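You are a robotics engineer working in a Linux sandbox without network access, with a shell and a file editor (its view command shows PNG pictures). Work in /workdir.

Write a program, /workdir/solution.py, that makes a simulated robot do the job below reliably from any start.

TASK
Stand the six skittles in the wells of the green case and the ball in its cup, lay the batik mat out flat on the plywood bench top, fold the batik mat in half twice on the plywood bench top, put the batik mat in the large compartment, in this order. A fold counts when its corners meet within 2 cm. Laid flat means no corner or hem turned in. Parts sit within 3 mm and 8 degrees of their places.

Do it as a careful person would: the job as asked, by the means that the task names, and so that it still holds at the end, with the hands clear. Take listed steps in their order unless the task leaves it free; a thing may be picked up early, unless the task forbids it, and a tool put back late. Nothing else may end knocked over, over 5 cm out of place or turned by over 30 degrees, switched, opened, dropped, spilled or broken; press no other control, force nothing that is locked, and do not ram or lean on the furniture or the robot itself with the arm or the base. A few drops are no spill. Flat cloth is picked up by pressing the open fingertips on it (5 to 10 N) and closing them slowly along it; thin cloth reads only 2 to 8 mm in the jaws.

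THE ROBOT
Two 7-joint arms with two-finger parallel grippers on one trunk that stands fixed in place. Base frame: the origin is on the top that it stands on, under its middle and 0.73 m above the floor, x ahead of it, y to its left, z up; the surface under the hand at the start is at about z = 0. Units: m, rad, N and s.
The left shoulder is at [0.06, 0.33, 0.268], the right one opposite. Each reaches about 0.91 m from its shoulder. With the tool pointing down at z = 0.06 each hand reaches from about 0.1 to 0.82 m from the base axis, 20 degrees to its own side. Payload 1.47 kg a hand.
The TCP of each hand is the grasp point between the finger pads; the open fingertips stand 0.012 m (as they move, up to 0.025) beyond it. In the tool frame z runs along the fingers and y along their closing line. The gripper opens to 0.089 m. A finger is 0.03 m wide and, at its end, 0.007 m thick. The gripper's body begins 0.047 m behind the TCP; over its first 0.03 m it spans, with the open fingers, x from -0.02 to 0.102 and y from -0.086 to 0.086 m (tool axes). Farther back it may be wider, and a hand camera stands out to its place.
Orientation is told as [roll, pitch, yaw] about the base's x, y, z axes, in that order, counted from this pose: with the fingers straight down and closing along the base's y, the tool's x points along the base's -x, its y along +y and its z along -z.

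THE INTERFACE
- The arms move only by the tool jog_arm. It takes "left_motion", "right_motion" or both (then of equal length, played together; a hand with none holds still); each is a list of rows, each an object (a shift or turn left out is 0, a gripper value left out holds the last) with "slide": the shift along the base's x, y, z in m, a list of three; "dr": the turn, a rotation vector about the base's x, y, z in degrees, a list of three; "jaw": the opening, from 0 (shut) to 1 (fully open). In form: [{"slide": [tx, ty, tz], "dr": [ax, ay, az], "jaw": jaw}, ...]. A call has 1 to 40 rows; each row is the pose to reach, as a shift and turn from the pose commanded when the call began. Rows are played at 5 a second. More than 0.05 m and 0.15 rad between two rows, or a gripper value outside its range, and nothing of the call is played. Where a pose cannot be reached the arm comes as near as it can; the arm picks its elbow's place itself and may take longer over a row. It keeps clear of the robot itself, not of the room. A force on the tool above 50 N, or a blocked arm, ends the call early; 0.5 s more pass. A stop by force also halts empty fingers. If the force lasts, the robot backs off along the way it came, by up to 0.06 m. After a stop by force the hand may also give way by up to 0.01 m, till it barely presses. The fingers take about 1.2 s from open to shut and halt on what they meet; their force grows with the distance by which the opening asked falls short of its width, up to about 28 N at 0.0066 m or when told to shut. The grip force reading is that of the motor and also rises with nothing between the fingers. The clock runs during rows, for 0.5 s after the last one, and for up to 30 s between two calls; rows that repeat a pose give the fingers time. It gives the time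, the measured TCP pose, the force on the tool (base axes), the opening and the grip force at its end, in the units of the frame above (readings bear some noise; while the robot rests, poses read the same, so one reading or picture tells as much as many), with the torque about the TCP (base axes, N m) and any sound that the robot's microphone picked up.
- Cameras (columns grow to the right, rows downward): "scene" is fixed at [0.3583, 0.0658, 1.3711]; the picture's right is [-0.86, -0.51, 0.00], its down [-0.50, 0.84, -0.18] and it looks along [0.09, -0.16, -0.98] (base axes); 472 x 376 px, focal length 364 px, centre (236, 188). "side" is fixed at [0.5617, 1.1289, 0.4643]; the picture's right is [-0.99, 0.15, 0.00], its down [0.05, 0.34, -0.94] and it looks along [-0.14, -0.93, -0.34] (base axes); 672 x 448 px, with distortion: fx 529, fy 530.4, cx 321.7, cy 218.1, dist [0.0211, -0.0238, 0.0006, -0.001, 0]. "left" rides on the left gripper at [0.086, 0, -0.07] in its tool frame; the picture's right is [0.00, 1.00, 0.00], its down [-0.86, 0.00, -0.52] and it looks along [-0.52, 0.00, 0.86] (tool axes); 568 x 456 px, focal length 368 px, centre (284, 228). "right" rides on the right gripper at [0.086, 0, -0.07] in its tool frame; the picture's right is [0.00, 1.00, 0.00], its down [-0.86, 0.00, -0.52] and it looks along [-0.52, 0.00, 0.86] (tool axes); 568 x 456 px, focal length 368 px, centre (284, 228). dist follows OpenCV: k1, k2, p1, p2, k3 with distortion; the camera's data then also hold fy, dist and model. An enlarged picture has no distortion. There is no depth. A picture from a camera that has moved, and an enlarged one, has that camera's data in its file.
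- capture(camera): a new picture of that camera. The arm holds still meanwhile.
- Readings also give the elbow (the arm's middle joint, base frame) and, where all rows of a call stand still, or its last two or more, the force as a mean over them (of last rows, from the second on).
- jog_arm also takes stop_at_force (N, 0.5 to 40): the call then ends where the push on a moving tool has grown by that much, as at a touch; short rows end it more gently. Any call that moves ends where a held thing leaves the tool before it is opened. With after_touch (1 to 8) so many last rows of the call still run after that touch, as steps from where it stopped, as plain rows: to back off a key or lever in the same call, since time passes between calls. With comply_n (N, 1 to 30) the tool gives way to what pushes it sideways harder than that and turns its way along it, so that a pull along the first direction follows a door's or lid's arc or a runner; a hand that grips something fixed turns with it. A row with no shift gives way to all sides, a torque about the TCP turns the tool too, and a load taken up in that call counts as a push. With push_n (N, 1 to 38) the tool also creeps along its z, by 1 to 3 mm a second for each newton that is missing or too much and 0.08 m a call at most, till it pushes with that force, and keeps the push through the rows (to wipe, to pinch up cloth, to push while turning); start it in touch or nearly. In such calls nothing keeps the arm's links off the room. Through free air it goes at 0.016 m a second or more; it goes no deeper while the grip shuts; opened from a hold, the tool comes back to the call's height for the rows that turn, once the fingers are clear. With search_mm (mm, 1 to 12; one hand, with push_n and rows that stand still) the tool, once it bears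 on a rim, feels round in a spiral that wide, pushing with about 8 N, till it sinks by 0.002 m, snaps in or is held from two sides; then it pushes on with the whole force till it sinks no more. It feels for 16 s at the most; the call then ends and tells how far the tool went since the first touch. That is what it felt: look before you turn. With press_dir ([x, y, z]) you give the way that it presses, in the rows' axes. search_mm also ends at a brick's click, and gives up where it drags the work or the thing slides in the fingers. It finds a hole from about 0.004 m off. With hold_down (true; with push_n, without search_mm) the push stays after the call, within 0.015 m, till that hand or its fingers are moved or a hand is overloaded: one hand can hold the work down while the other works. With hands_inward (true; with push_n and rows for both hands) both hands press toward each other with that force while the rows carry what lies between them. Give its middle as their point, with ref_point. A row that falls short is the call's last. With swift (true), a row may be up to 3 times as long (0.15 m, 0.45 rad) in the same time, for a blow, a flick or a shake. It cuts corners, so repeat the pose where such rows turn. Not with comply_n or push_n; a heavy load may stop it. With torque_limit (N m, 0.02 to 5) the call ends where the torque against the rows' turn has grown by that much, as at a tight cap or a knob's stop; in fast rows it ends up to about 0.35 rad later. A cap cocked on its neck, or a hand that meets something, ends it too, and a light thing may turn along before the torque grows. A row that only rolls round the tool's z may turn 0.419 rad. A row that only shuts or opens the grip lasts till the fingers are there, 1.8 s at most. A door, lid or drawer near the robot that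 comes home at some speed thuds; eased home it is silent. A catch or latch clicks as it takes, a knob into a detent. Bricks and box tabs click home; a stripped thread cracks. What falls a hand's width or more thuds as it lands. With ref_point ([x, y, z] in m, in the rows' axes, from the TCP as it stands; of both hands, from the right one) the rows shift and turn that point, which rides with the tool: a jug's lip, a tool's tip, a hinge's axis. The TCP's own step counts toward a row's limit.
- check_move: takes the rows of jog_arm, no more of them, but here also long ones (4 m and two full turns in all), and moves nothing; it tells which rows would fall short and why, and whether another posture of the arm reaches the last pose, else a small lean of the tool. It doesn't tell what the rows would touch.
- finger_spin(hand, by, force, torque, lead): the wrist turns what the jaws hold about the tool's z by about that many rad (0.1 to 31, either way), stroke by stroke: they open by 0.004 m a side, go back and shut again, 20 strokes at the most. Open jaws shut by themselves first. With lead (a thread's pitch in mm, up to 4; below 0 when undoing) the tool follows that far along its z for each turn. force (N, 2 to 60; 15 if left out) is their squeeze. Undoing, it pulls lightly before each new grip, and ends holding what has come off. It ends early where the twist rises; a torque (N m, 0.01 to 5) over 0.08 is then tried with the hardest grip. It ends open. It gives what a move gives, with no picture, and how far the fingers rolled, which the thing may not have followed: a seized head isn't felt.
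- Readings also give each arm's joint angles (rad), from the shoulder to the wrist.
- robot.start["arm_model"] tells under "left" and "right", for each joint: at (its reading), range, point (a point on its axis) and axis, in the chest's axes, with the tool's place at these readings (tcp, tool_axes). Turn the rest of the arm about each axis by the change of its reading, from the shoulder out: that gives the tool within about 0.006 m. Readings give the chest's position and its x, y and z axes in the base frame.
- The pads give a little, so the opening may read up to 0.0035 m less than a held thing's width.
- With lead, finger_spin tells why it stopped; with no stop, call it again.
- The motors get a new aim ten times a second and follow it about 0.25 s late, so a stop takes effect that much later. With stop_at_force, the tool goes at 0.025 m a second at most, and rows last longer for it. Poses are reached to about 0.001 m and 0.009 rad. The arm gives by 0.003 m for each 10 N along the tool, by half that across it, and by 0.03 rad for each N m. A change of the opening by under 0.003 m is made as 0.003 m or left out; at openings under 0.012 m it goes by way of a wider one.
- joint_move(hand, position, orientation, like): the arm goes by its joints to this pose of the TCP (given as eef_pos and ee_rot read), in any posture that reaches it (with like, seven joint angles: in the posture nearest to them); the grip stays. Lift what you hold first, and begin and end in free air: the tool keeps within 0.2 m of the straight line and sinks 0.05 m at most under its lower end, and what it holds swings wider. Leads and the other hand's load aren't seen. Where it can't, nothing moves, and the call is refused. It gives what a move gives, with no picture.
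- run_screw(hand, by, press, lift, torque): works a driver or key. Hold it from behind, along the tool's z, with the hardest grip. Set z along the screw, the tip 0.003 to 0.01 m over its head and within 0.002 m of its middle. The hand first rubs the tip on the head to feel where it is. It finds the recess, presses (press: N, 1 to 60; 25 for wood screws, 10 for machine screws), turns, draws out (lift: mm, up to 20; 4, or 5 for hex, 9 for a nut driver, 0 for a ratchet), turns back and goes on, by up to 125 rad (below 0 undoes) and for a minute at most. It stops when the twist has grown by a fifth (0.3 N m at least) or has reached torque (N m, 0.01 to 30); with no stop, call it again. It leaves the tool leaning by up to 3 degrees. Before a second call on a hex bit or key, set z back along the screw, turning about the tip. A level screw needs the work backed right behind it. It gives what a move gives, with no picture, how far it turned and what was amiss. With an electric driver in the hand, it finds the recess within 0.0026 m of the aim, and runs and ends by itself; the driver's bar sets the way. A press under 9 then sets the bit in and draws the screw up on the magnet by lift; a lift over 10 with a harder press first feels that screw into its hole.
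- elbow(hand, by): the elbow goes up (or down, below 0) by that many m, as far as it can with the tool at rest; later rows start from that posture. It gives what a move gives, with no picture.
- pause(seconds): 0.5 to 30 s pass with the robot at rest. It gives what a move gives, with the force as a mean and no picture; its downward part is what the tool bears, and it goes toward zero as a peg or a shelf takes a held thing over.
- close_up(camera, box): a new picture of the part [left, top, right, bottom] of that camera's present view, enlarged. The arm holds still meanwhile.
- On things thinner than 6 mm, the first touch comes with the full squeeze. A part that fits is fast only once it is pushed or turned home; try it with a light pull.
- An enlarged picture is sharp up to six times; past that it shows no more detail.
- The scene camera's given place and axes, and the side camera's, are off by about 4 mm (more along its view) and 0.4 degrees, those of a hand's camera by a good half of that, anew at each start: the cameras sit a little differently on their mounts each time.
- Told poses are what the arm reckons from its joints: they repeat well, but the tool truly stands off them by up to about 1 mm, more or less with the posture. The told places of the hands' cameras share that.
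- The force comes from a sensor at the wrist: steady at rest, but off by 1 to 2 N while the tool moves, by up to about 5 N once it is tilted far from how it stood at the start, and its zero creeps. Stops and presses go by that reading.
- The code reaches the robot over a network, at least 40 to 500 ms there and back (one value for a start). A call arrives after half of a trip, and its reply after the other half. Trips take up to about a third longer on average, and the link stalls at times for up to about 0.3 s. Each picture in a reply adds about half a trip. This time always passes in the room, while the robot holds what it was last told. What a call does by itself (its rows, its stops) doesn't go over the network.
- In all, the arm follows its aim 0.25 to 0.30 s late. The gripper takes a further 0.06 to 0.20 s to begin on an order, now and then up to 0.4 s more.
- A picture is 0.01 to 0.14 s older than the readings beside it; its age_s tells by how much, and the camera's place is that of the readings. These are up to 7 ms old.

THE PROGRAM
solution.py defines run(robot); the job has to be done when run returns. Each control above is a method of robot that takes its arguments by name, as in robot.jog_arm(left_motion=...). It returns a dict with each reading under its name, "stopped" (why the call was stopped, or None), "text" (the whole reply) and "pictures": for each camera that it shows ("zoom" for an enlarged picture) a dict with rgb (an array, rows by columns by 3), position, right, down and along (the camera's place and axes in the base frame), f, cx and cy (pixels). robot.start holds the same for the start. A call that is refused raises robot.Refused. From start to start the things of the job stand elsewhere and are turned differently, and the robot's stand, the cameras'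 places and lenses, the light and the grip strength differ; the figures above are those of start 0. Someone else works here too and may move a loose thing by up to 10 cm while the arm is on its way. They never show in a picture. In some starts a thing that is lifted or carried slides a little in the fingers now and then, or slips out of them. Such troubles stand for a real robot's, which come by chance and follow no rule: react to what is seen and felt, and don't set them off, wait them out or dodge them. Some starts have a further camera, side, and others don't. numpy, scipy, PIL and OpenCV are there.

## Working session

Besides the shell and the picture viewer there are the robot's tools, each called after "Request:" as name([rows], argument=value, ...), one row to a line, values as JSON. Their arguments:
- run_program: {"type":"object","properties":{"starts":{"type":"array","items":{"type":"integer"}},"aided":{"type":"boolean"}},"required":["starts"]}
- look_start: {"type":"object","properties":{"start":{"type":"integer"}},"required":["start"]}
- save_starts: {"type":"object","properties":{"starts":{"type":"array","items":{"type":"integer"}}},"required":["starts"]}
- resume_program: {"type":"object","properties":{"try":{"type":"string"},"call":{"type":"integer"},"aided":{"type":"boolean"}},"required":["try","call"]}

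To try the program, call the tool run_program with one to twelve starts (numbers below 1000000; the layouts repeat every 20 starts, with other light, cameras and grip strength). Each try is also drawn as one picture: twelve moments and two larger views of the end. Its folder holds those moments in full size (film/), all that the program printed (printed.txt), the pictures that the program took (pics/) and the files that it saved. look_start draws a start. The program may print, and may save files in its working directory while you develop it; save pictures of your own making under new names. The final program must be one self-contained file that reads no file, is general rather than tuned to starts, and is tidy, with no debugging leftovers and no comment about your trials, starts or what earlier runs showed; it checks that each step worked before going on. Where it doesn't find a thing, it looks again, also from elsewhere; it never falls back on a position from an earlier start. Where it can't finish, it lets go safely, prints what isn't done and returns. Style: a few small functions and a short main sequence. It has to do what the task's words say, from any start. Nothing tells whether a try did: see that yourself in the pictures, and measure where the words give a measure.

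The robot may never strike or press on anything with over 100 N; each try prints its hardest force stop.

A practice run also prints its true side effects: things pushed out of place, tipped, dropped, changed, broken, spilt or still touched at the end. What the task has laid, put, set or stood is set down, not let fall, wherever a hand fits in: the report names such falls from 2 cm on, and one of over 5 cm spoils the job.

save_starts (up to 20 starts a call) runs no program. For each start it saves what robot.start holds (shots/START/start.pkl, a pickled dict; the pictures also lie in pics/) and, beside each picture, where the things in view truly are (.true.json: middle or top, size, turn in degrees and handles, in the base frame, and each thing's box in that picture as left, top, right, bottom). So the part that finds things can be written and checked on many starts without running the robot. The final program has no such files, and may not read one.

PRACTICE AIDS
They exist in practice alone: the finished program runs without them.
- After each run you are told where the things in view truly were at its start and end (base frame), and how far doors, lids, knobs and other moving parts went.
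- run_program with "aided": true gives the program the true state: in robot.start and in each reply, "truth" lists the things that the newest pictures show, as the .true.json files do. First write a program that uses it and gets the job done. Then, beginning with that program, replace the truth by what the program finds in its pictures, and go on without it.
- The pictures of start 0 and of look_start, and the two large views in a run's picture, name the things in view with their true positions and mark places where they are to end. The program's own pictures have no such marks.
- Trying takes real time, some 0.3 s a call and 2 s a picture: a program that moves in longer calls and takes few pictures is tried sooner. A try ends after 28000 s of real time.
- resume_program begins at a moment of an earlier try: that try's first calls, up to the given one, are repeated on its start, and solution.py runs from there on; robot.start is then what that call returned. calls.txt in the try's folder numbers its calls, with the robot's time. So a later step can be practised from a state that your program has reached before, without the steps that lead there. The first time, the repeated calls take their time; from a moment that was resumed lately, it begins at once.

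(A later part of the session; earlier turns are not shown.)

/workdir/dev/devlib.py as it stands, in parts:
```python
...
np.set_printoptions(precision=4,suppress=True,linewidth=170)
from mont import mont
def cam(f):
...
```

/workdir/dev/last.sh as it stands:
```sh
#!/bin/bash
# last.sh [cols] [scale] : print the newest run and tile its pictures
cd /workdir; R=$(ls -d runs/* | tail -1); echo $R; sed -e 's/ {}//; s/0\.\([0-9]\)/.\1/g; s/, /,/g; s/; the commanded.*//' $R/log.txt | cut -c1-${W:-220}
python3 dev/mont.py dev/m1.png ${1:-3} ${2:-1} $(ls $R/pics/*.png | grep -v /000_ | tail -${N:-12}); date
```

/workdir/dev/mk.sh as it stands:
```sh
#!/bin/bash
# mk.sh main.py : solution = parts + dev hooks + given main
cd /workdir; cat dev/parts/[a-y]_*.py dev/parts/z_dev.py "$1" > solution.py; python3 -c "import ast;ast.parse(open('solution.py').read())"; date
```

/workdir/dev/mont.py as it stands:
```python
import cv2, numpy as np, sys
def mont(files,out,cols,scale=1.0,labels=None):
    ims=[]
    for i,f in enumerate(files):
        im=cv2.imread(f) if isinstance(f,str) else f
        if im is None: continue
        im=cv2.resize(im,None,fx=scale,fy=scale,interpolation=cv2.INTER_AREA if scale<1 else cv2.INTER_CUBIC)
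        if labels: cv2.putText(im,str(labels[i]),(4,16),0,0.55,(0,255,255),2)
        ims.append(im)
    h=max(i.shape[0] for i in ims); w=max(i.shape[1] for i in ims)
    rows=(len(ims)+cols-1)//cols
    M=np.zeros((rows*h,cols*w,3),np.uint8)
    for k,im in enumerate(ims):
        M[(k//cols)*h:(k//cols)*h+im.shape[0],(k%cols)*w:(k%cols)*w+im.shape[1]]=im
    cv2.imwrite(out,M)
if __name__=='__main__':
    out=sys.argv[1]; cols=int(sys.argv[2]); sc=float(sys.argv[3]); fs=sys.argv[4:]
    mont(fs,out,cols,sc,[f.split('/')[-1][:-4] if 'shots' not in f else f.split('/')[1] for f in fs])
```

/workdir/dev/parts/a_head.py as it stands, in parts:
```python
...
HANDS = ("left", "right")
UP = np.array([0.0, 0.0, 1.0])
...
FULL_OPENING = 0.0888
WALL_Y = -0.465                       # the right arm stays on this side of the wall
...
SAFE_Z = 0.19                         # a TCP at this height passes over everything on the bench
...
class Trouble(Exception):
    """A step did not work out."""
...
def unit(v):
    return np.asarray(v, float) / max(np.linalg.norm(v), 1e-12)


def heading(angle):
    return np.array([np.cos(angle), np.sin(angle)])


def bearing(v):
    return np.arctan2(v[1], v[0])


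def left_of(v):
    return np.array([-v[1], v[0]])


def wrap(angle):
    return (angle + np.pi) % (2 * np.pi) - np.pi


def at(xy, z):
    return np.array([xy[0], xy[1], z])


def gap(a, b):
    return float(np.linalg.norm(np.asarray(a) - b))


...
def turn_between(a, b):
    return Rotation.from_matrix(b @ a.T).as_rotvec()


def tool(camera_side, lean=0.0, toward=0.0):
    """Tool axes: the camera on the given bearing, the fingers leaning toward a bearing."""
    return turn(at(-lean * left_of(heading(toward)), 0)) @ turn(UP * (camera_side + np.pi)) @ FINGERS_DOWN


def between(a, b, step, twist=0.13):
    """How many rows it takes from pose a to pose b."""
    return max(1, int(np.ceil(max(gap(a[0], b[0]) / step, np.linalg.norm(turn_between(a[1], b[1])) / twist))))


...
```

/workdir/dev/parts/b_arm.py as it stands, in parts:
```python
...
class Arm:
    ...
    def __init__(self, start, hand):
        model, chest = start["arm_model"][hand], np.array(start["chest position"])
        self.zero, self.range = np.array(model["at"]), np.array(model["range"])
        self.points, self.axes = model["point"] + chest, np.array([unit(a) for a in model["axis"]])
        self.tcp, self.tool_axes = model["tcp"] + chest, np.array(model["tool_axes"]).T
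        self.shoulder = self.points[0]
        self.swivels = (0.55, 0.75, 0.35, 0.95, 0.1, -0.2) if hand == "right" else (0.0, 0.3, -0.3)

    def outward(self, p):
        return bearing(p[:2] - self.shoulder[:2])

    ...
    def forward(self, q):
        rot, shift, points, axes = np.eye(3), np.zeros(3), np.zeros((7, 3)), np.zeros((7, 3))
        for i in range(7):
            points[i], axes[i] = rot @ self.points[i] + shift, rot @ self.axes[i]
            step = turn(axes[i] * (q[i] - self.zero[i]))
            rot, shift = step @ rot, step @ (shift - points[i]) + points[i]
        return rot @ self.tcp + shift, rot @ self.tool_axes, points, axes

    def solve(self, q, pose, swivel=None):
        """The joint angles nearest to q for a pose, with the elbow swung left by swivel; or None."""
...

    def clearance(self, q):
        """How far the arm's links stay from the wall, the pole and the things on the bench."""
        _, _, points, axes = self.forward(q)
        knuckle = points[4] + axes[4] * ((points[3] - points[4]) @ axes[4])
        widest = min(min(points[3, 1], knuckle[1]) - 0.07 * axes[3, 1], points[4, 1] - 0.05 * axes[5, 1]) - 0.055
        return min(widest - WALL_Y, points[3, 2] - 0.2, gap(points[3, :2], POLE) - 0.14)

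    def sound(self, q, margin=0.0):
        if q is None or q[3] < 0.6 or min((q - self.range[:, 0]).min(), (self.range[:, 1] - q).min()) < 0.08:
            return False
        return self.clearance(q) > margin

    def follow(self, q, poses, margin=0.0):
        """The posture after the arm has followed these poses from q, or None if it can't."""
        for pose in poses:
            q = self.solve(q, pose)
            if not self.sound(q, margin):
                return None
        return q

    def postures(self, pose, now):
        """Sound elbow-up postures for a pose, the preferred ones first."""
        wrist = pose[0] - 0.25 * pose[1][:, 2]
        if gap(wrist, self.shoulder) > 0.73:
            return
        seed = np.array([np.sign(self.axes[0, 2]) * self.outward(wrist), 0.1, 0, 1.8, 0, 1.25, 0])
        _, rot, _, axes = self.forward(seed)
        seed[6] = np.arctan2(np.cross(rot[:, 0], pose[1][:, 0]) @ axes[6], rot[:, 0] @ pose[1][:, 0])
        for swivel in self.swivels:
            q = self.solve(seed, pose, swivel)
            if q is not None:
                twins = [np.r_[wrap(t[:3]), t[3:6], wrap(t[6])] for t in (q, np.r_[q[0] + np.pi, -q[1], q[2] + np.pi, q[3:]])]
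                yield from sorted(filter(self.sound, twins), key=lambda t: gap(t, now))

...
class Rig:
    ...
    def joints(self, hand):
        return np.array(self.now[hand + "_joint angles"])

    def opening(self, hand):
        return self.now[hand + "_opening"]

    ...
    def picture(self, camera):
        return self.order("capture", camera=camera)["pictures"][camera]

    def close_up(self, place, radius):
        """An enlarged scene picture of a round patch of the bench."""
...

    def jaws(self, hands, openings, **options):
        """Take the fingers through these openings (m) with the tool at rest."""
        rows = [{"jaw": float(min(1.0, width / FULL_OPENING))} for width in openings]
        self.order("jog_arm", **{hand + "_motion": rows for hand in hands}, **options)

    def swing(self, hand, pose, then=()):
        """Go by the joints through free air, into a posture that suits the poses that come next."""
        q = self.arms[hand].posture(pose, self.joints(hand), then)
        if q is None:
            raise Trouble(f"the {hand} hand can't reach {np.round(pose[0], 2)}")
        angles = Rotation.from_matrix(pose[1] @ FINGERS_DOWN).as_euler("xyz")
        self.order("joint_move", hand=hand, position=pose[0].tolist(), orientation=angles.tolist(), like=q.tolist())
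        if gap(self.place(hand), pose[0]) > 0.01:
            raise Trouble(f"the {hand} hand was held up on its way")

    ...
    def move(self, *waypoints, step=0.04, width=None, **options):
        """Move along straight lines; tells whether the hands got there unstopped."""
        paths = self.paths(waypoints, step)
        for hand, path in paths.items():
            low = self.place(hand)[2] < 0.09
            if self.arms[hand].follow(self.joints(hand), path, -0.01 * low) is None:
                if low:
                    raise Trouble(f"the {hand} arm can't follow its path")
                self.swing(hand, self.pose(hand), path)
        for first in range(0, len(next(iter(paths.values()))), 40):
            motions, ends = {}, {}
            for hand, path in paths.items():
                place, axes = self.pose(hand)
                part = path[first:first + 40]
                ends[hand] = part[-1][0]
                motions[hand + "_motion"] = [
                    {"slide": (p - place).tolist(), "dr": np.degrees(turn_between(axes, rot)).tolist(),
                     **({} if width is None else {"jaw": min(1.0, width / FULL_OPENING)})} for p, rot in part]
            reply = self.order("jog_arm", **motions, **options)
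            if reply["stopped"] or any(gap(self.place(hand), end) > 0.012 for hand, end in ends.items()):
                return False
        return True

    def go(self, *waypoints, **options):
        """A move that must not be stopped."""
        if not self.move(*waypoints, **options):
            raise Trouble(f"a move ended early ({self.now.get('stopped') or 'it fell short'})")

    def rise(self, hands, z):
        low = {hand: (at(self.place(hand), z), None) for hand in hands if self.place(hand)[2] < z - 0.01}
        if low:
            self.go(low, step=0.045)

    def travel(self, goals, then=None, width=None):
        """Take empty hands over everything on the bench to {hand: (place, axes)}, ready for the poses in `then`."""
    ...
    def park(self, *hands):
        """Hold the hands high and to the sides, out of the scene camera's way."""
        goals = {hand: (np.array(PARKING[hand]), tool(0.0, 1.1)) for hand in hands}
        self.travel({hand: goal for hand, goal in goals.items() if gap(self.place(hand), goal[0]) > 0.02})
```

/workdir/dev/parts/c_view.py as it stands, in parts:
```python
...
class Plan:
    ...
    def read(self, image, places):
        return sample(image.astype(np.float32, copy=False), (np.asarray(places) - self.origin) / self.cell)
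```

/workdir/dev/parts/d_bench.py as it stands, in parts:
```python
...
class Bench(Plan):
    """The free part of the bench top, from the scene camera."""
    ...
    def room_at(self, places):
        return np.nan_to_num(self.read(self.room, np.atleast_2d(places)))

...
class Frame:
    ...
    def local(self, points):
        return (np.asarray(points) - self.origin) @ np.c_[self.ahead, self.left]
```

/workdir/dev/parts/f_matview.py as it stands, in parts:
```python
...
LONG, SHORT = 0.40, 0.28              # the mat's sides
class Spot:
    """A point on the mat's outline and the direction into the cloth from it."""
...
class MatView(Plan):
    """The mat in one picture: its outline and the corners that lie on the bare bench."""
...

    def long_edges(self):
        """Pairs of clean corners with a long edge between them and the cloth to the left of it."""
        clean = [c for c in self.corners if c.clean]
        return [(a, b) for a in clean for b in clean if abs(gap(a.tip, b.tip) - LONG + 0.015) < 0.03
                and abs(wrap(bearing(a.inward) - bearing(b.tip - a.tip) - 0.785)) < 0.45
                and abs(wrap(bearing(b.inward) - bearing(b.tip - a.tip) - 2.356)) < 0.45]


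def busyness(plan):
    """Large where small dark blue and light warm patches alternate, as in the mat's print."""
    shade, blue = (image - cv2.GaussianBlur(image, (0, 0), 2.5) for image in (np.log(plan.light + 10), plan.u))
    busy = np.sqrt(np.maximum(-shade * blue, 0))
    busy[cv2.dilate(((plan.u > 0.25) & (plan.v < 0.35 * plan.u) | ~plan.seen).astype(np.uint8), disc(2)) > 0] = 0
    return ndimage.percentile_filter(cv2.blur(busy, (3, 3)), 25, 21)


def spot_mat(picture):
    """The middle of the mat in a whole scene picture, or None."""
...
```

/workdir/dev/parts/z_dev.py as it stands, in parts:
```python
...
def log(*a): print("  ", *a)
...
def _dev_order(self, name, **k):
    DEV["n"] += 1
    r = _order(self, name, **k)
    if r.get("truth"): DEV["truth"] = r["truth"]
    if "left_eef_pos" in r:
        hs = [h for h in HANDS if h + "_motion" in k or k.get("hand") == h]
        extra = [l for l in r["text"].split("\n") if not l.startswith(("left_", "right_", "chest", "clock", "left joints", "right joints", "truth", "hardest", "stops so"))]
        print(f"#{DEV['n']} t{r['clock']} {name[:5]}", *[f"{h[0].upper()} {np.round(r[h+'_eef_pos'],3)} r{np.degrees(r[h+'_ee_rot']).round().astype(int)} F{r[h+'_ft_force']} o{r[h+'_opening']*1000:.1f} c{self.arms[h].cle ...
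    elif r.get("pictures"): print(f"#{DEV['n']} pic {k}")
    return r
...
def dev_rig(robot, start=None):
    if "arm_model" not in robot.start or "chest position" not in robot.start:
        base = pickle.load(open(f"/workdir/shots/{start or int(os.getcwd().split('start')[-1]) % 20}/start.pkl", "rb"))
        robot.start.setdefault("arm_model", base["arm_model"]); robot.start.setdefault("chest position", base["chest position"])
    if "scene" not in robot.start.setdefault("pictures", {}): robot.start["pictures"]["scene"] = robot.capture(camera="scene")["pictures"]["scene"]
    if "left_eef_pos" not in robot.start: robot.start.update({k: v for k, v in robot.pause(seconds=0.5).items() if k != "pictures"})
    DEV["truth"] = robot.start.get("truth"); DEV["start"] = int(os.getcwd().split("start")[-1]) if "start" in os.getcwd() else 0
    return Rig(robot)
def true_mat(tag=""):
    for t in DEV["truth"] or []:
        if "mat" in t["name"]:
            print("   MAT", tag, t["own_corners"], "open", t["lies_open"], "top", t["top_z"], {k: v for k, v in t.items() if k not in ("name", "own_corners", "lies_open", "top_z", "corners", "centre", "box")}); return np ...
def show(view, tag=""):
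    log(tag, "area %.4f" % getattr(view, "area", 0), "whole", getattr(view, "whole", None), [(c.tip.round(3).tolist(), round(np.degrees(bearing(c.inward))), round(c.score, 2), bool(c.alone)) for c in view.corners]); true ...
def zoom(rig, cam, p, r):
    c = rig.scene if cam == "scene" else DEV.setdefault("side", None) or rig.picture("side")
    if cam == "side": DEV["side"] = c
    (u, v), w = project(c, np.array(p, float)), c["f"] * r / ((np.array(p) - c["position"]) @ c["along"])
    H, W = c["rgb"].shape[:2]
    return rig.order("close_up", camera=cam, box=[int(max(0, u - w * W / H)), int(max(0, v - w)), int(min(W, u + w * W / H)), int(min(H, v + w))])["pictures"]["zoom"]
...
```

View /workdir/dev/m1.png

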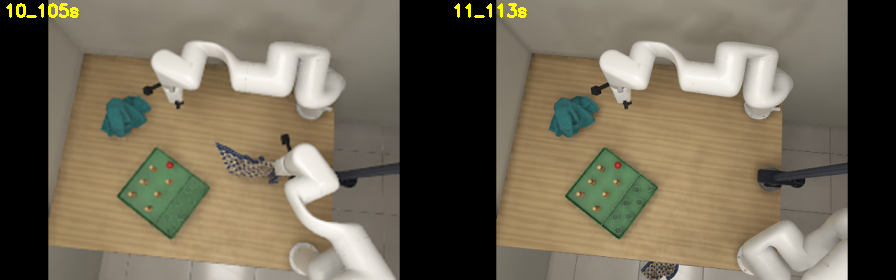

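```bash
cd /workdir && python3 - <<'E'
p='dev/parts/b_arm.py'; s=open(p).read()
# ---- elbow keeper
s=s.replace('''    def clearance(self, q):''','''    def swivel(self, q):
        """How far the elbow is swung to the left of its highest place."""
        points = self.forward(q)[2]
        reach, upper = unit(points[4] - points[0]), points[3] - points[0]
        side = unit(np.cross(UP, reach))
        return np.arctan2(side @ upper, np.cross(reach, side) @ upper)

    def tucked(self, q):
        """The posture with the right elbow swung back from the wall if it has drifted toward it, else q itself."""
        if self.swivels[0] and self.swivel(q) < 0.35:
            better = self.solve(q, self.forward(q)[:2], 0.7)
            if self.sound(better):
                return better
        return q

    def clearance(self, q):''')
s=s.replace('''            q = self.solve(q, pose)
            if not self.sound(q, margin):''','''            q = self.solve(self.tucked(q), pose)
            if not self.sound(q, margin):''')
s=s.replace("self.swivels = (0.55, 0.75, 0.35, 0.95, 0.1, -0.2)","self.swivels = (0.65, 0.85, 0.45, 1.05, 0.25)")
s=s.replace('''    def postures(self, pose, now):''','''    def rows_till_tuck(self, q, poses):
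        """How many of these poses the arm can follow before its elbow needs seeing to."""
        for rows, pose in enumerate(poses, 1):
            q = self.solve(q, pose)
            if q is None or self.swivels[0] and self.swivel(q) < 0.35:
                return rows
        return len(poses)

    def postures(self, pose, now):''')
old=s[s.index('    def jaws(self'):s.index('    def swing(self')]
s=s.replace(old,'''    def jaws(self, widths, rows=1, rest=0, **options):
        """Take the fingers to {hand: opening} in so many even steps, and wait for `rest` more rows."""
        motions = {}
        for hand, width in widths.items():
            steps = [*np.linspace(self.opening(hand), width, rows + 1)[1:], *[width] * rest]
            motions[hand + "_motion"] = [{"jaw": float(np.clip(step / FULL_OPENING, 0, 1))} for step in steps]
        return not self.order("jog_arm", **motions, **options)["stopped"]

    def tuck(self, hand):
        """Swing an elbow that has drifted toward the wall back, with the tool at rest."""
        arm, q = self.arms[hand], self.joints(hand)
        drop = arm.forward(q)[2][3, 2] - arm.forward(arm.tucked(q))[2][3, 2]
        if drop > 0.01 and arm.swivel(q) > 0.08:
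            self.order("elbow", hand=hand, by=-float(drop))

''')
old=s[s.index('        for first in range(0, len(next(iter(paths.values()))), 40):'):s.index('    def go(self')]
s=s.replace(old,'''        while any(paths.values()):
            for hand in paths:
                self.tuck(hand)
            rows = min(self.arms[hand].rows_till_tuck(self.joints(hand), path[:40]) for hand, path in paths.items())
            motions = {}
            for hand, path in paths.items():
                place, axes = self.pose(hand)
                motions[hand + "_motion"] = [
                    {"slide": (p - place).tolist(), "dr": np.degrees(turn_between(axes, rot)).tolist(),
                     **({} if width is None else {"jaw": min(1.0, width / FULL_OPENING)})} for p, rot in path[:rows]]
            reply = self.order("jog_arm", **motions, **options)
            if reply["stopped"] or any(gap(self.place(hand), path[rows - 1][0]) > 0.008 for hand, path in paths.items()):
                return False
            paths = {hand: path[rows:] for hand, path in paths.items()}
        return True

''')
s=s.replace("self.go(low, step=0.045)","self.go(low)")
open(p,'w').write(s)

p='dev/parts/z_dev.py'; s=open(p).read()
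s=s.replace('''c{self.arms[h].clearance(self.joints(h)):.2f}"''','''c{self.arms[h].clearance(self.joints(h)):.2f} s{self.arms[h].swivel(self.joints(h)):.1f}"''')
open(p,'w').write(s)
E
cat > dev/parts/g_cloth.py <<'E'


# ---------------------------------------------------------------- handling the mat

SIDE = {"left": 1, "right": -1}
OTHER = {"left": "right", "right": "left"}
TOUCH_Z = 0.026                       # height of the TCP when the shut fingertips are on the bench
RIGHT_ANGLE = np.pi / 2


class Pinch:
    """A small loop of cloth between the fingers, one of which comes down on the bench outside the mat.

    The fingers close along the way into the cloth; with a skew of 45 degrees, across one hem of a corner.
    camera is the side of the closing line that the hand's camera is on, 1 for left and -1 for right."""

    def __init__(self, spot, camera, skew=0.0, depth=0.03):
        self.spot, self.camera, self.skew, self.depth = spot, camera, skew, depth

    @property
    def width(self):
        return self.depth + 0.009

    @property
    def across(self):
        return heading(bearing(self.spot.inward) + self.skew)

    @property
    def place(self):
        along_hem = 0.015 * heading(bearing(self.spot.inward) - self.skew) if self.skew else 0
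        return self.spot.tip + (self.depth - self.width / 2) * self.across + along_hem

    def axes(self, inward=None):
        """The tool's axes when the way into the cloth points as given."""
        return tool(bearing(self.spot.inward if inward is None else inward) + self.skew + self.camera * RIGHT_ANGLE)

    def pose(self, z):
        return at(self.place, z), self.axes()


class Cloth:
    """Taking, carrying and letting go of the mat."""

    def __init__(self, rig):
        self.rig, self.held = rig, {}
        self.choose_sites()

    def choose_sites(self):
        bench = self.bench = Bench(self.rig, self.rig.picture("scene"))
        a, b = SHORT / 2 + 0.015, LONG / 2
        cover = [(i * a, j * b) for i in (-1, 0, 1) for j in (-1, -0.5, 0, 0.5, 1)]
        self.site = bench.site(cover, {hand: [(i * a, s * (b - 0.015)) for i in (-1, 1)] for hand, s in SIDE.items()},
                               range(0, 65, 5))
        self.lanes = {}
        for hand, s in SIDE.items():
            cover = [(i * w, s * (0.24 - t)) for t, w in ((0, 0.03), (0.15, 0.07), (0.3, 0.1), (0.48, 0.06)) for i in (-1, 1)]
            self.lanes[hand] = bench.site(cover, {hand: [(0, s * 0.24), (0, -s * 0.2)], OTHER[hand]: [(0, -s * 0.17)]},
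                                          range(-20, 31, 5))

    def look(self, around=None, radius=0.27):
        """The mat in an enlarged scene picture."""
        for _ in range(4):
            if around is None:
                around = spot_mat(self.rig.picture("scene"))
            if around is not None:
                view = MatView(self.rig.close_up(around, radius), around)
                show(view)
                if view.outline is not None and view.whole:
                    return view
                around, radius = None if view.outline is None else view.middle, max(radius, 0.27)
        raise Trouble("the mat is not to be seen")

    def reaches(self, hand, spot):
        return (0.24 < self.rig.arms[hand].radius(spot.tip) < 0.7 and spot.tip[1] > WALL_Y + 0.09
                and self.bench.room_at(spot.tip) > 0.035)

    def twist(self, hand, pinch):
        return abs(self.rig.arms[hand].twist(pinch.place, bearing(pinch.axes()[:, 0])))

    def squeeze(self, pinches):
        """Press the open fingers on the bench and close them along it; tells which hands caught nothing."""
        rig = self.rig
        rig.jaws({hand: pinch.width for hand, pinch in pinches.items()})
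        rig.go(*({hand: pinch.pose(z) for hand, pinch in pinches.items()} for z in (0.05, TOUCH_Z)), step=0.03)
        rig.jaws({hand: pinch.width for hand, pinch in pinches.items()}, rest=2, push_n=7)
        for _ in range(5):
            if rig.jaws(dict.fromkeys(pinches, 0.0), rows=int(1 + max(map(rig.opening, pinches)) / 0.008), rest=2, push_n=7):
                break
        return [hand for hand in pinches if not self.holds(hand)]

    def holds(self, hand):
        return 0.0007 < self.rig.opening(hand) < 0.02

    def take(self, pinches, find=MatView.match):
        """Pinch up the mat at {hand: pinch}, as the hands' own cameras find the spots."""
        rig = self.rig
        for hand, pinch in pinches.items():
            if self.twist(hand, pinch) > 2.5:
                pinch.camera *= -1
        rig.travel({hand: pinch.pose(0.12) for hand, pinch in pinches.items()},
                   {hand: [pinch.pose(z) for z in (0.02, 0.1, SAFE_Z)] for hand, pinch in pinches.items()}, 0.04)
        self.held.update(pinches)
        for _ in range(3):
            for hand, pinch in pinches.items():
                seen = find(MatView(rig.picture(hand), pinch.spot.tip, 0.13), pinch.spot)
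                if seen is None:
                    raise Trouble("the mat is no longer where it was")
                log("take", hand, pinch.spot.tip, "->", seen.tip, round(np.degrees(bearing(seen.inward))), round(seen.score, 2), seen.alone)
                pinch.spot = seen
            pinches = {hand: pinches[hand] for hand in self.squeeze(pinches)}
            if not pinches:
                return
            rig.jaws(dict.fromkeys(pinches, 0.04))
            rig.rise(pinches, 0.12)
            for pinch in pinches.values():
                pinch.depth += 0.008
        raise Trouble("the mat could not be pinched")

    def carry(self, *waypoints, **options):
        self.rig.go(*waypoints, **options)
        if not all(map(self.holds, self.held)):
            raise Trouble("the mat slipped out of the fingers")

    def let_go(self, *hands):
        """Open the fingers just over the bench and lift them out."""
        rig = self.rig
        if any(rig.place(hand)[2] > 0.045 for hand in hands):
            rig.move({hand: (at(rig.place(hand), 0.035), None) for hand in hands})
        rig.jaws({hand: self.held.pop(hand).width + 0.01 for hand in hands})
        rig.rise(hands, SAFE_Z)

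    def span(self):
        return gap(self.rig.place("left"), self.rig.place("right"))

    def both(self, ahead, span, z, ways):
        """Both hands over the site. Each corner is turned as on a flat mat drawn ahead (1) or back (-1), or between."""
        site = self.site
        return {hand: (at(site(ahead, s * span / 2), z), self.held[hand].axes(-s * site.left - ways[hand] * site.ahead))
                for hand, s in SIDE.items()}

    def stretch(self, ways):
        """Lift the mat between both hands and draw them apart till it is taut; gives their distance."""
        span = min(self.span(), 0.42) - 0.02
        self.rig.rise(HANDS, 0.12)
        self.carry(self.both(0, span, 0.27, ways))
        self.rig.move(self.both(0, 0.47, 0.27, ways), stop_at_force=3)
        log("span", self.span()); true_mat()
        return self.span()


class Spreading(Cloth):
    """Laying the mat out flat."""

    def trail(self, hand):
        """Let the mat hang from one hand and draw it out along the bench."""
        arm, lane, s = self.rig.arms[hand], self.lanes[hand], SIDE[hand]
        def pose(place, z, lean=0.0):
            return {hand: (at(place, z), tool(arm.outward(place), lean, arm.outward(place)))}
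        self.rig.rise([hand], 0.16)
        self.held[hand].camera, self.held[hand].skew = s, 0.0
        self.carry(pose(lane.origin, 0.36, 0.2), pose(lane(0, -s * 0.2), 0.51, 0.8), pose(lane(0, s * 0.05), 0.27),
                   {hand: (at(lane(0, s * 0.24), 0.1), self.held[hand].axes(-s * lane.left))})
        return self.look(lane(0, 0))

    def lay(self, span, way, ways):
        """Draw the mat that hangs by its long edge down onto the site."""
        self.carry(self.both(-way * 0.16, span, 0.31, ways))
        self.carry(self.both(-way * 0.09, span, 0.26, ways), self.both(way * 0.14, span, 0.031, ways), step=0.03)

    def first_pinch(self, view):
        """The hand and the pinch to begin with: a corner if one lies free, else a hem far from the middle."""
        order = np.argsort(-np.linalg.norm(view.outline - view.middle, axis=1))
        for spot in [c for c in view.corners if c.clean] + [view.spot(tip) for tip in view.outline[order[::20]]]:
            for hand in sorted(HANDS, key=lambda hand: self.rig.arms[hand].radius(spot.tip)):
                if self.reaches(hand, spot):
                    return hand, min((Pinch(spot, camera) for camera in (1, -1)), key=lambda p: self.twist(hand, p))
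        raise Trouble("no hem of the mat can be reached")

    def tail(self, view, holder):
        """The spot of a trailed mat that is to be taken next, and how far it lies from the holding hand."""
        hand = self.rig.place(holder)[:2]
        reach = np.linalg.norm(view.outline - hand, axis=1)
        corners = [c for c in view.corners if c.score > 0.8 and gap(c.tip, hand) > reach.max() - (0.1 if c.clean else 0.03)]
        spot = max(corners, key=lambda c: gap(c.tip, hand) + 0.1 * c.clean, default=None) or view.spot(view.outline[reach.argmax()])
        return spot, gap(spot.tip, hand)

    def take_peak(self, span):
        """With a diagonal held, lay the mat down so that its other corners stick out, and change to one."""
        level = dict.fromkeys(HANDS, 0)
        self.carry(self.both(0.13, span, 0.28, level))
        self.carry(self.both(0.07, span, 0.23, level), self.both(-0.13, span, 0.05, level), step=0.03)
        view = self.look(self.site(-0.04, 0))
        choices = [(gap(c.tip, self.rig.place(OTHER[hand])[:2]), hand, c) for c in view.corners for hand in HANDS
                   if c.score > 0.7 and self.reaches(hand, c) and self.site.local(c.tip)[0] > -0.05]
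        choices = [choice for choice in choices if choice[0] > SHORT + 0.02]
        if choices:
            _, hand, corner = max(choices, key=lambda choice: choice[0] + 0.1 * choice[2].clean)
            self.let_go(hand)
            self.take({hand: Pinch(corner, SIDE[hand])})
            return hand

    def find_edge(self, view):
        """Go from corner to corner till the hands hold the ends of a long edge, and lay the mat down by it."""
        holder, pinch = self.first_pinch(view)
        self.take({holder: pinch})
        for _ in range(5):
            tail, length = self.tail(self.trail(holder), holder)
            log("tail", tail.tip, tail.score, tail.alone, length)
            holder = OTHER[holder]
            self.take({holder: Pinch(tail, SIDE[holder])})
            if length > 0.35:
                way, ways = 1, dict.fromkeys(HANDS, 0)
                span = self.stretch(ways)
                if span > LONG + 0.01:
                    changed = self.take_peak(span - 0.03)
                    if changed:
                        holder, ways[changed] = changed, 1
                    span = self.stretch(ways)
                if abs(span - LONG + 0.025) < 0.03:
                    return self.lay(span - 0.015, way, ways)
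                self.carry(self.both(0.07, span - 0.02, 0.23, ways), self.both(-0.1, span - 0.02, 0.04, ways))
            self.let_go(OTHER[holder])
            self.rig.park(OTHER[holder])
        raise Trouble("no edge of the mat could be found")

    def edge_pinches(self, a, b):
        """Pinches across the hem for the corners of the edge a-b, which has the cloth on its left."""
        way = 1 if (b.tip - a.tip) @ self.site.left > 0 else -1
        spots = {"left": b, "right": a} if way > 0 else {"left": a, "right": b}
        if abs(unit(b.tip - a.tip) @ self.site.left) > 0.6 and all(self.reaches(*item) for item in spots.items()):
            return way, {hand: Pinch(spots[hand], way, -s * way * np.pi / 4, 0.022) for hand, s in SIDE.items()}

    def spread(self, view):
        """Take the mat by a long edge and lay it on the site."""
        edges = [edge for edge in (self.edge_pinches(a, b) for a, b in view.long_edges()) if edge]
        if edges:
            way, pinches = edges[0]
            self.take(pinches)
            ways = dict.fromkeys(HANDS, way)
            self.lay(self.stretch(ways) - 0.008, way, ways)
        else:
            self.find_edge(view)
        true_mat("laid")
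        self.let_go(*HANDS)
        self.rig.park(*HANDS)
E
python3 - <<'E'
p='/workdir/dev/parts/f_matview.py'; s=open(p).read()
old=s[s.index('    def long_edges(self)'):s.index('def busyness')]
s=s.replace(old,'''    def long_edges(self):
        """Pairs of corners with a long edge between them and the cloth to the left of it, the best first."""
        def flaw(a, b):
            along = bearing(b.tip - a.tip)
            return max(abs(wrap(bearing(a.inward) - along - 0.785)), abs(wrap(bearing(b.inward) - along - 2.356)))
        free = [c for c in self.corners if c.alone and c.score > 0.45]
        edges = [(a, b) for a in free for b in free if abs(gap(a.tip, b.tip) - LONG + 0.025) < 0.04 and flaw(a, b) < 0.55]
        return sorted(edges, key=lambda edge: flaw(*edge) - edge[0].score - edge[1].score)


''')
open(p,'w').write(s)
E
cat > dev/main_x3.py <<'E'
def work(robot):
    rig = dev_rig(robot)
    mat = Spreading(rig)
    view = mat.look(mat.site.origin)
    log([(a.tip, b.tip) for a, b in view.long_edges()])
    if not view.long_edges():
        a, b = view.spot(np.array([0.294, 0.102])), view.spot(np.array([0.394, -0.276]))
        view.long_edges = lambda: [(a, b)]
    mat.spread(view)
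    view = mat.look(mat.site.origin); zoom(rig, "side", at(mat.site.origin, 0), 0.15)
    if view.long_edges():
        mat.spread(view)
        view = mat.look(mat.site.origin); zoom(rig, "side", at(mat.site.origin, 0), 0.15)
E
dev/mk.sh dev/main_x3.py
```

```text
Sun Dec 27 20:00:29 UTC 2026
```

Request:
resume_program(try="009_start11", call=93, aided=true)

```text
start 11: the program ran to its end; ended at 249 s after 24 calls; force stops 0; side effects: game mat is still touched; picture: runs/013_start11/film.png
truly, at the start (base frame, m): green game case middle [0.716, 0.14, 0.012], turned 112.0 degrees; red ball middle [0.631, 0.219, 0.02], turned 112.0 degrees; wooden skittle middle [0.745, 0.055, 0.041], turned 112.0 degrees; wooden skittle middle [0.715, 0.116, 0.041], turned 112.0 degrees; wooden skittle middle [0.694, 0.181, 0.041], turned 112.0 degrees; wooden skittle middle [0.659, 0.026, 0.041], turned 112.0 degrees; wooden skittle middle [0.639, 0.091, 0.041], turned 112.0 degrees; wooden skittle middle [0.609, 0.152, 0.041], turned 112.0 degrees; batik mat middle [0.422, 0.143, 0.022], its own corners [[0.476, 0.079, 0.001], [0.336, 0.08, 0.002], [0.38, 0.086, 0.047], [0.533, 0.174, 0.022]], 20% lying open; plywood bench top top [0.546, -0.058, 0.0], turned -180.0 degrees; large compartment top [0.671, 0.122, 0.004], turned 112.0 degrees
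truly, at the end (base frame, m): green game case middle [0.716, 0.14, 0.012], turned 112.0 degrees; red ball middle [0.631, 0.219, 0.02], turned 112.0 degrees; wooden skittle middle [0.745, 0.055, 0.041], turned 112.0 degrees; wooden skittle middle [0.715, 0.116, 0.041], turned 112.0 degrees; wooden skittle middle [0.694, 0.181, 0.041], turned 112.0 degrees; wooden skittle middle [0.659, 0.026, 0.041], turned 112.0 degrees; wooden skittle middle [0.639, 0.091, 0.041], turned 112.0 degrees; wooden skittle middle [0.609, 0.152, 0.041], turned 112.0 degrees; batik mat middle [0.428, -0.082, 0.043], its own corners [[0.617, -0.226, 0.004], [0.442, 0.149, 0.002], [0.225, -0.038, 0.002], [0.458, -0.24, 0.195]], 66% lying open; plywood bench top top [0.546, -0.058, 0.0], turned -180.0 degrees; large compartment top [0.671, 0.122, 0.004], turned 112.0 degrees
Trouble('a move ended early (stopped in row 7 (left hand): the held thing left the tool; the commanded pose is now the measured one)')
```

```bash
cd /workdir && W=200 N=11 dev/last.sh 4 0.8
```

```text
runs/013_start11
#1 pic {'camera': 'scene'}
   site [ .41 -.06] 25.0 margin .040165987581829155
   site [.38 0.  ] 5.0 margin .06
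   site [ .35 -.05] 5.0 margin .06
#2 pic {'camera': 'scene','box': [169,151,331,279]}
    area .0880 whole True [([.402,-.277],74,1.0,True),([.299,.098],-85,1.0,True)]
   MAT  [[.646,-.154,.023],[.486,.172,.001],[.294,.102,.002],[.394,-.276,.002]] open .74 top .038
   []
#3 t208.2 joint L [.294 .082 .19 ] r[ 0  0 49] F[-.5,.2,.0] o5.5 c.25 s-.0
#4 t21.6 joint R [ .401 -.261  .19 ] r[  0   0 119] F[.1,.4,.3] o49.7 c.06 s.6
#5 t211.8 jog_a L [.295 .082 .12 ] r[ 0  0 50] F[-.8,.2,-.5] o39.7 c.23 s-.0 R [ .4  -.26  .12] r[  0   0 119] F[.0,.0,.1] o39.7 c.09 s.5
#6 pic {'camera': 'left'}
   take left [.299 .098] -> [.293 .104] -87 1.0 True
#7 pic {'camera': 'right'}
   take right [ .402 -.277] -> [ .394 -.275] 79 1.0 True
#8 t214.4 jog_a L [.295 .082 .12 ] r[ 0  0 50] F[-.5,.3,-.2] o31.6 c.23 s-.0 R [ .4  -.26  .12] r[  0   0 119] F[.0,.2,-.2] o3.8 c.09 s.5
#9 t215.9 jog_a L [.287 .088 .05 ] r[ 0  0 48] F[-.5,.1,-.1] o31.6 c.22 s-.0 R [ .391 -.259  .05 ] r[  0   0 124] F[.2,.1,-.2] o3.8 c.12 s.3
#10 t217.4 elbow R [ .392 -.259  .05 ] r[  0   0 124] F[.1,.3,-.2] o3.8 c.07 s.7
#11 t218.6 jog_a L [.288 .088 .027] r[ 0  0 49] F[-1.4,.4,2.9] o31.6 c.21 s.0 R [ .391 -.259  .027] r[  0   0 124] F[.4,.2,.1] o3.8 c.08 s.6
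#12 t22.0 jog_a L [.29  .087 .026] r[ 0  0 49] F[-.6,.4,5.2] o31.6 c.21 s.0 R [ .392 -.258  .026] r[  0   0 124] F[.2,.6,6.6] o31.3 c.08 s.6
#13 t232.3 jog_a L [.29  .087 .026] r[ 0  0 49] F[.0,1.2,8.4] o.0 c.21 s.0 R [ .392 -.258  .026] r[  0   0 124] F[-.4,1.4,6.9] o.0 c.08 s.6
#14 t235.0 jog_a L [.29  .087 .027] r[ 0  0 49] F[-.7,.4,.3] o4.0 c.21 s.0 R [ .392 -.258  .026] r[  0   0 124] F[.3,.4,.1] o4.0 c.08 s.6
#15 t236.6 jog_a L [.288 .088 .116] r[ 0  0 49] F[-.5,.3,-.2] o4.0 c.24 s-.0 R [ .391 -.258  .117] r[  0   0 124] F[.1,.1,-.2] o4.0 c.04 s.8
#16 pic {'camera': 'left'}
   take left [.293 .104] -> [.299 .106] -90 .96 False
#17 pic {'camera': 'right'}
   take right [ .394 -.275] -> [ .389 -.274] 71 1.0 True
#18 t238.4 jog_a L [.288 .088 .116] r[ 0  0 49] F[-.5,.3,-.2] o4.0 c.24 s-.0 R [ .391 -.258  .117] r[  0   0 124] F[.2,.2,-.2] o4.0 c.04 s.8
#19 t24.1 jog_a L [.296 .088 .027] r[ 0  0 45] F[-.5,.2,2.0] o4.0 c.21 s.0 R [ .392 -.256  .026] r[  0   0 116] F[.3,.1,.7] o4.0 c.08 s.7
#20 t241.5 jog_a L [.297 .087 .026] r[ 0  0 45] F[-.5,.2,5.5] o4.5 c.21 s.0 R [ .394 -.255  .025] r[  0   0 116] F[.5,.6,6.1] o4.5 c.08 s.7
#21 t245.6 jog_a L [.298 .087 .027] r[-1  0 45] F[-.1,-1.0,6.5] o.8 c.21 s.0 R [ .394 -.255  .026] r[  0   0 116] F[.6,1.3,7.5] o2.4 c.08 s.7
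#22 t247.0 jog_a L [.295 .089 .116] r[ 0  0 45] F[-.3,.2,-.2] o.8 c.23 s-.0 R [ .392 -.255  .117] r[  0   0 116] F[.3,.6,-.1] o2.4 c.04 s.8
#23 t249.1 jog_a L [.325 .09  .221] r[ 0  0 93] F[-.5,.0,-.2] o.0 c.24 s-.0 R [ .452 -.226  .221] r[  0   0 115] F[-.3,-.1,-.4] o2.4 c.06 s.8 stopped in row 7 (left hand): the held thing left the tool
Traceback (most recent call last):
  File "solution.py",line 843,in main
    try: note = work(robot)
                ~~~~^^^^^^^
  File "solution.py",line 856,in work
    mat.spread(view)
    ~~~~~~~~~~^^^^^^
  File "solution.py",line 795,in spread
    self.lay(self.stretch(ways) - .008,way,ways)
             ~~~~~~~~~~~~^^^^^^
  File "solution.py",line 700,in stretch
    self.carry(self.both(0,span,.27,ways))
    ~~~~~~~~~~^^^^^^^^^^^^^^^^^^^^^^^^^^^^^^^^
  File "solution.py",line 675,in carry
    self.rig.go(*waypoints,**options)
    ~~~~~~~~~~~^^^^^^^^^^^^^^^^^^^^^^^
  File "solution.py",line 296,in go
    raise Trouble(f"a move ended early ({self.now.get('stopped') or 'it fell short'})")
<run_path>.Trouble: a move ended early (stopped in row 7 (left hand): the held thing left the tool
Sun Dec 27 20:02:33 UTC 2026
```

View /workdir/dev/m1.png

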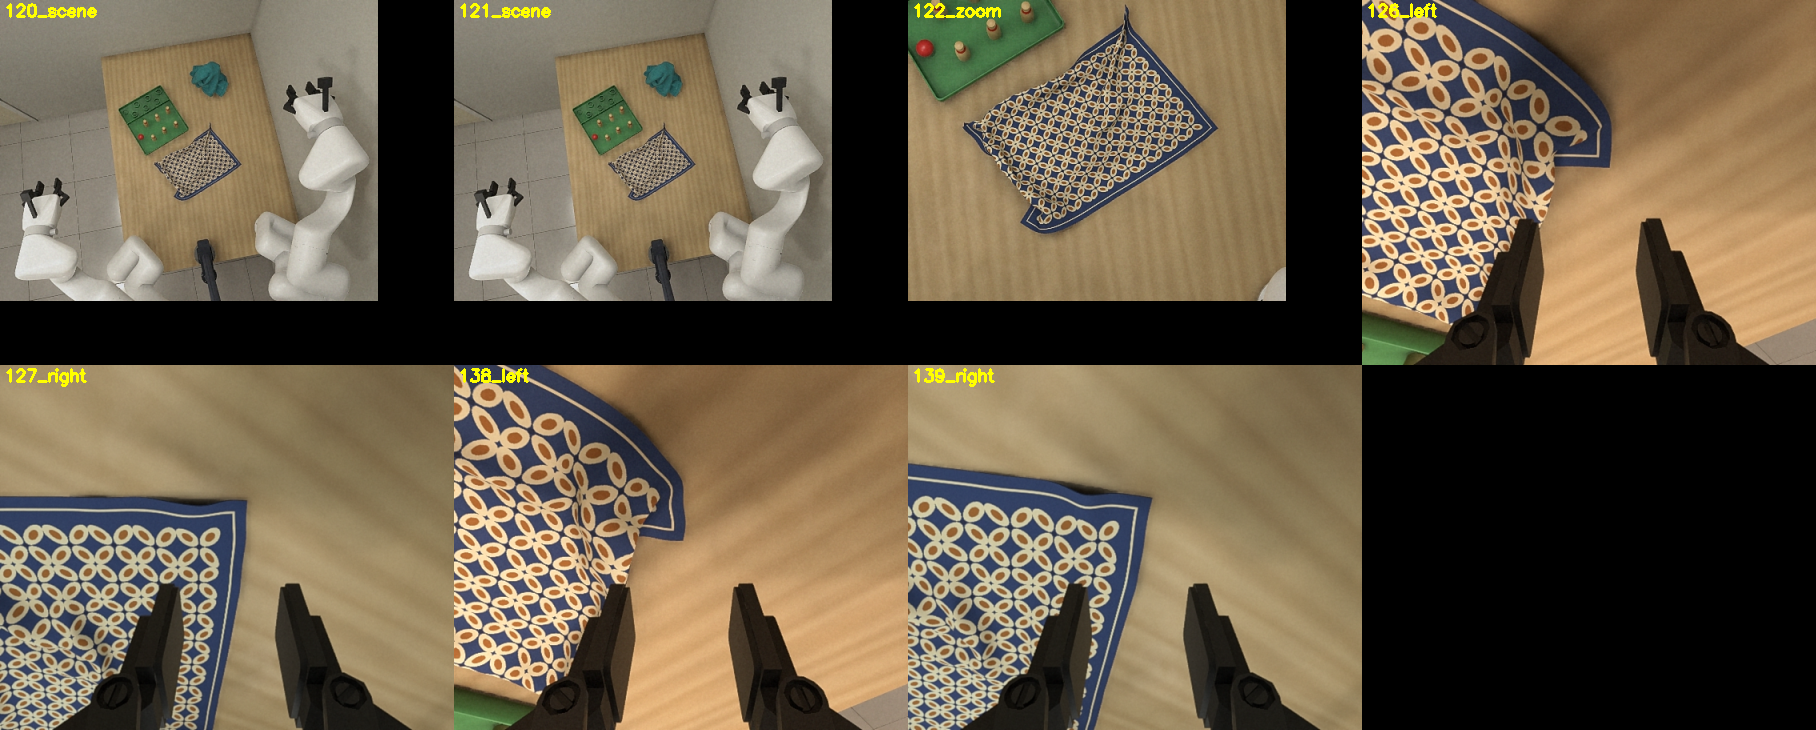

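```bash
cd /workdir && python3 - <<'E'
p='/workdir/dev/parts/f_matview.py'; s=open(p).read()
s=s.replace('''    def long_edges(self):''','''    def match_side(self, spot):
        """A spot on a straight side of the mat that was seen in another picture, as it lies in this one."""
        if self.outline is None:
            return None
        depth, along = ((self.outline - spot.tip) @ np.c_[spot.inward, left_of(spot.inward)]).T
        near = (abs(depth) < 0.03) & (abs(along) < 0.035)
        if near.sum() < 30:
            return None
        slope, shift = np.polyfit(along[near], depth[near], 1)
        return Spot(spot.tip + shift * spot.inward, spot.inward - slope * left_of(spot.inward))

    def long_edges(self):''')
open(p,'w').write(s)
E
cat > dev/main_x4.py <<'E'
def work(robot):
    rig = dev_rig(robot)
    tip = np.array([0.394, -0.276]); along = np.array([-0.42, 0.907]); inward = -left_of(along)
    spots = {"right": Spot(tip + 0.045 * along, inward), "left": Spot(tip + 0.29 * along, inward)}
    ax = lambda h: tool(bearing(spots[h].inward) - np.pi / 2)
    rig.travel({h: (at(spots[h].tip, 0.1), ax(h)) for h in HANDS}, width=0.04)
    for o, d, rows, f in ((8, 36, 7, 7), (-8, 30, 10, 7), (8, 48, 8, 7), (6, 28, 6, 7), (8, 36, 3, 7), (-8, 30, 10, 10), (8, 36, 7, 10), (8, 36, 7, 5), (12, 40, 7, 7), (-8, 40, 10, 7)):
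        w = (d - o) / 1000
        for h in HANDS: spots[h] = MatView(rig.picture(h), spots[h].tip, 0.1).match_side(spots[h])
        P = lambda z, k=0: {h: (at(spots[h].tip + (o + d) / 2000 * spots[h].inward + k * SIDE[h] * along, z), ax(h)) for h in HANDS}
        rig.go(P(0.06), P(0.028), width=w, step=0.025)
        rig.jaws(dict.fromkeys(HANDS, w), rest=2, push_n=f); t = rig.now["clock"]
        ok = rig.jaws(dict.fromkeys(HANDS, 0), rows=rows, rest=2, push_n=f); t = rig.now["clock"] - t; o1 = [rig.opening(h) for h in HANDS]
        ok2 = rig.move(P(0.06)); rig.move(P(0.06, 0.015), stop_at_force=4)
        print("RES", (o, d, rows, f), ok, round(t, 1), o1, ok2, [rig.opening(h) for h in HANDS], rig.now["stopped"], [spots[h].tip.round(3).tolist() for h in HANDS])
        zoom(rig, "side", at(spots["right"].tip, 0.04), 0.05)
        rig.move(P(0.03)); rig.jaws(dict.fromkeys(HANDS, w + 0.005)); rig.move(P(0.1))
E
sed -i 's/^from mont import mont/from mont import mont/' dev/devlib.py; dev/mk.sh dev/main_x4.py
```

```text
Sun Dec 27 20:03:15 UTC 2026
```

Request:
resume_program(try="009_start11", call=93, aided=true)

```text
start 11: the program ran to its end; ended at 409 s after 119 calls; force stops 0; side effects: none; picture: runs/014_start11/film.png
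truly, at the start (base frame, m): green game case middle [0.716, 0.14, 0.012], turned 112.0 degrees; red ball middle [0.631, 0.219, 0.02], turned 112.0 degrees; wooden skittle middle [0.745, 0.055, 0.041], turned 112.0 degrees; wooden skittle middle [0.715, 0.116, 0.041], turned 112.0 degrees; wooden skittle middle [0.694, 0.181, 0.041], turned 112.0 degrees; wooden skittle middle [0.659, 0.026, 0.041], turned 112.0 degrees; wooden skittle middle [0.639, 0.091, 0.041], turned 112.0 degrees; wooden skittle middle [0.609, 0.152, 0.041], turned 112.0 degrees; batik mat middle [0.422, 0.143, 0.022], its own corners [[0.476, 0.079, 0.001], [0.336, 0.08, 0.002], [0.38, 0.086, 0.047], [0.533, 0.174, 0.022]], 20% lying open; plywood bench top top [0.546, -0.058, 0.0], turned -180.0 degrees; large compartment top [0.671, 0.122, 0.004], turned 112.0 degrees
truly, at the end (base frame, m): green game case middle [0.716, 0.14, 0.012], turned 112.0 degrees; red ball middle [0.631, 0.219, 0.02], turned 112.0 degrees; wooden skittle middle [0.745, 0.055, 0.041], turned 112.0 degrees; wooden skittle middle [0.715, 0.116, 0.041], turned 112.0 degrees; wooden skittle middle [0.694, 0.181, 0.041], turned 112.0 degrees; wooden skittle middle [0.659, 0.026, 0.041], turned 112.0 degrees; wooden skittle middle [0.639, 0.091, 0.041], turned 112.0 degrees; wooden skittle middle [0.609, 0.152, 0.041], turned 112.0 degrees; batik mat middle [0.387, -0.073, 0.004], its own corners [[0.582, -0.225, 0.006], [0.442, 0.159, 0.001], [0.222, 0.032, 0.004], [0.302, -0.261, 0.012]], 77% lying open; plywood bench top top [0.546, -0.058, 0.0], turned -180.0 degrees; large compartment top [0.671, 0.122, 0.004], turned 112.0 degrees
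None
```

```bash
cd /workdir && R=$(ls -d runs/* | tail -1); grep -E "RES|Trouble|Error" $R/log.txt | sed -e 's/0\.\([0-9]\)/.\1/g; s/, /,/g; s/the force on the tool.*got/F/' | cut -c1-200; python3 dev/mont.py dev/m1.png 5 0.55 $(ls $R/pics/*zoom.png | tail -10) $(ls $R/pics/*right.png | tail -10)
```

```text
RES (8,36,7,7) True 8.8 [.0073,.0] False [.0008,.0] None [[.281,-.009],[.374,-.236]]
RES (-8,30,10,7) True 5.8 [.0024,.0027] True [.0024,.0027] stopped in row 1 (left hand): F [[.292,-.005],[.361,-.242]]
RES (8,48,8,7) True 9.3 [.0065,.0043] True [.0024,.0027] stopped in row 1 (left hand): F [[.292,-.005],[.358,-.247]]
RES (6,28,6,7) True 8.4 [.0024,.0024] True [.0019,.0027] stopped in row 1 (right hand): F [[.29,-.005],[.356,-.25]]
RES (8,36,3,7) True 3.2 [.0019,.0024] True [.0019,.0024] stopped in row 1 (left hand): F [[.29,-.005],[.355,-.252]]
RES (-8,30,10,10) True 1.4 [.0027,.0032] True [.0027,.0032] stopped in row 1 (left hand): F [[.282,-.007],[.355,-.254]]
RES (8,36,7,10) True 8.8 [.0067,.0027] True [.0016,.0024] stopped in row 1 (left hand): F [[.283,-.007],[.354,-.259]]
RES (8,36,7,5) True 4.8 [.0019,.0019] True [.0019,.0019] stopped in row 1 (left hand): F [[.27,-.01],[.353,-.267]]
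RES (12,40,7,7) True 8.6 [.0049,.0027] True [.0019,.0027] stopped in row 1 (right hand): F [[.268,-.011],[.353,-.269]]
RES (-8,40,10,7) True 9.8 [.0051,.0041] True [.0032,.0035] stopped in row 1 (left hand): F [[.269,-.011],[.353,-.268]]
```

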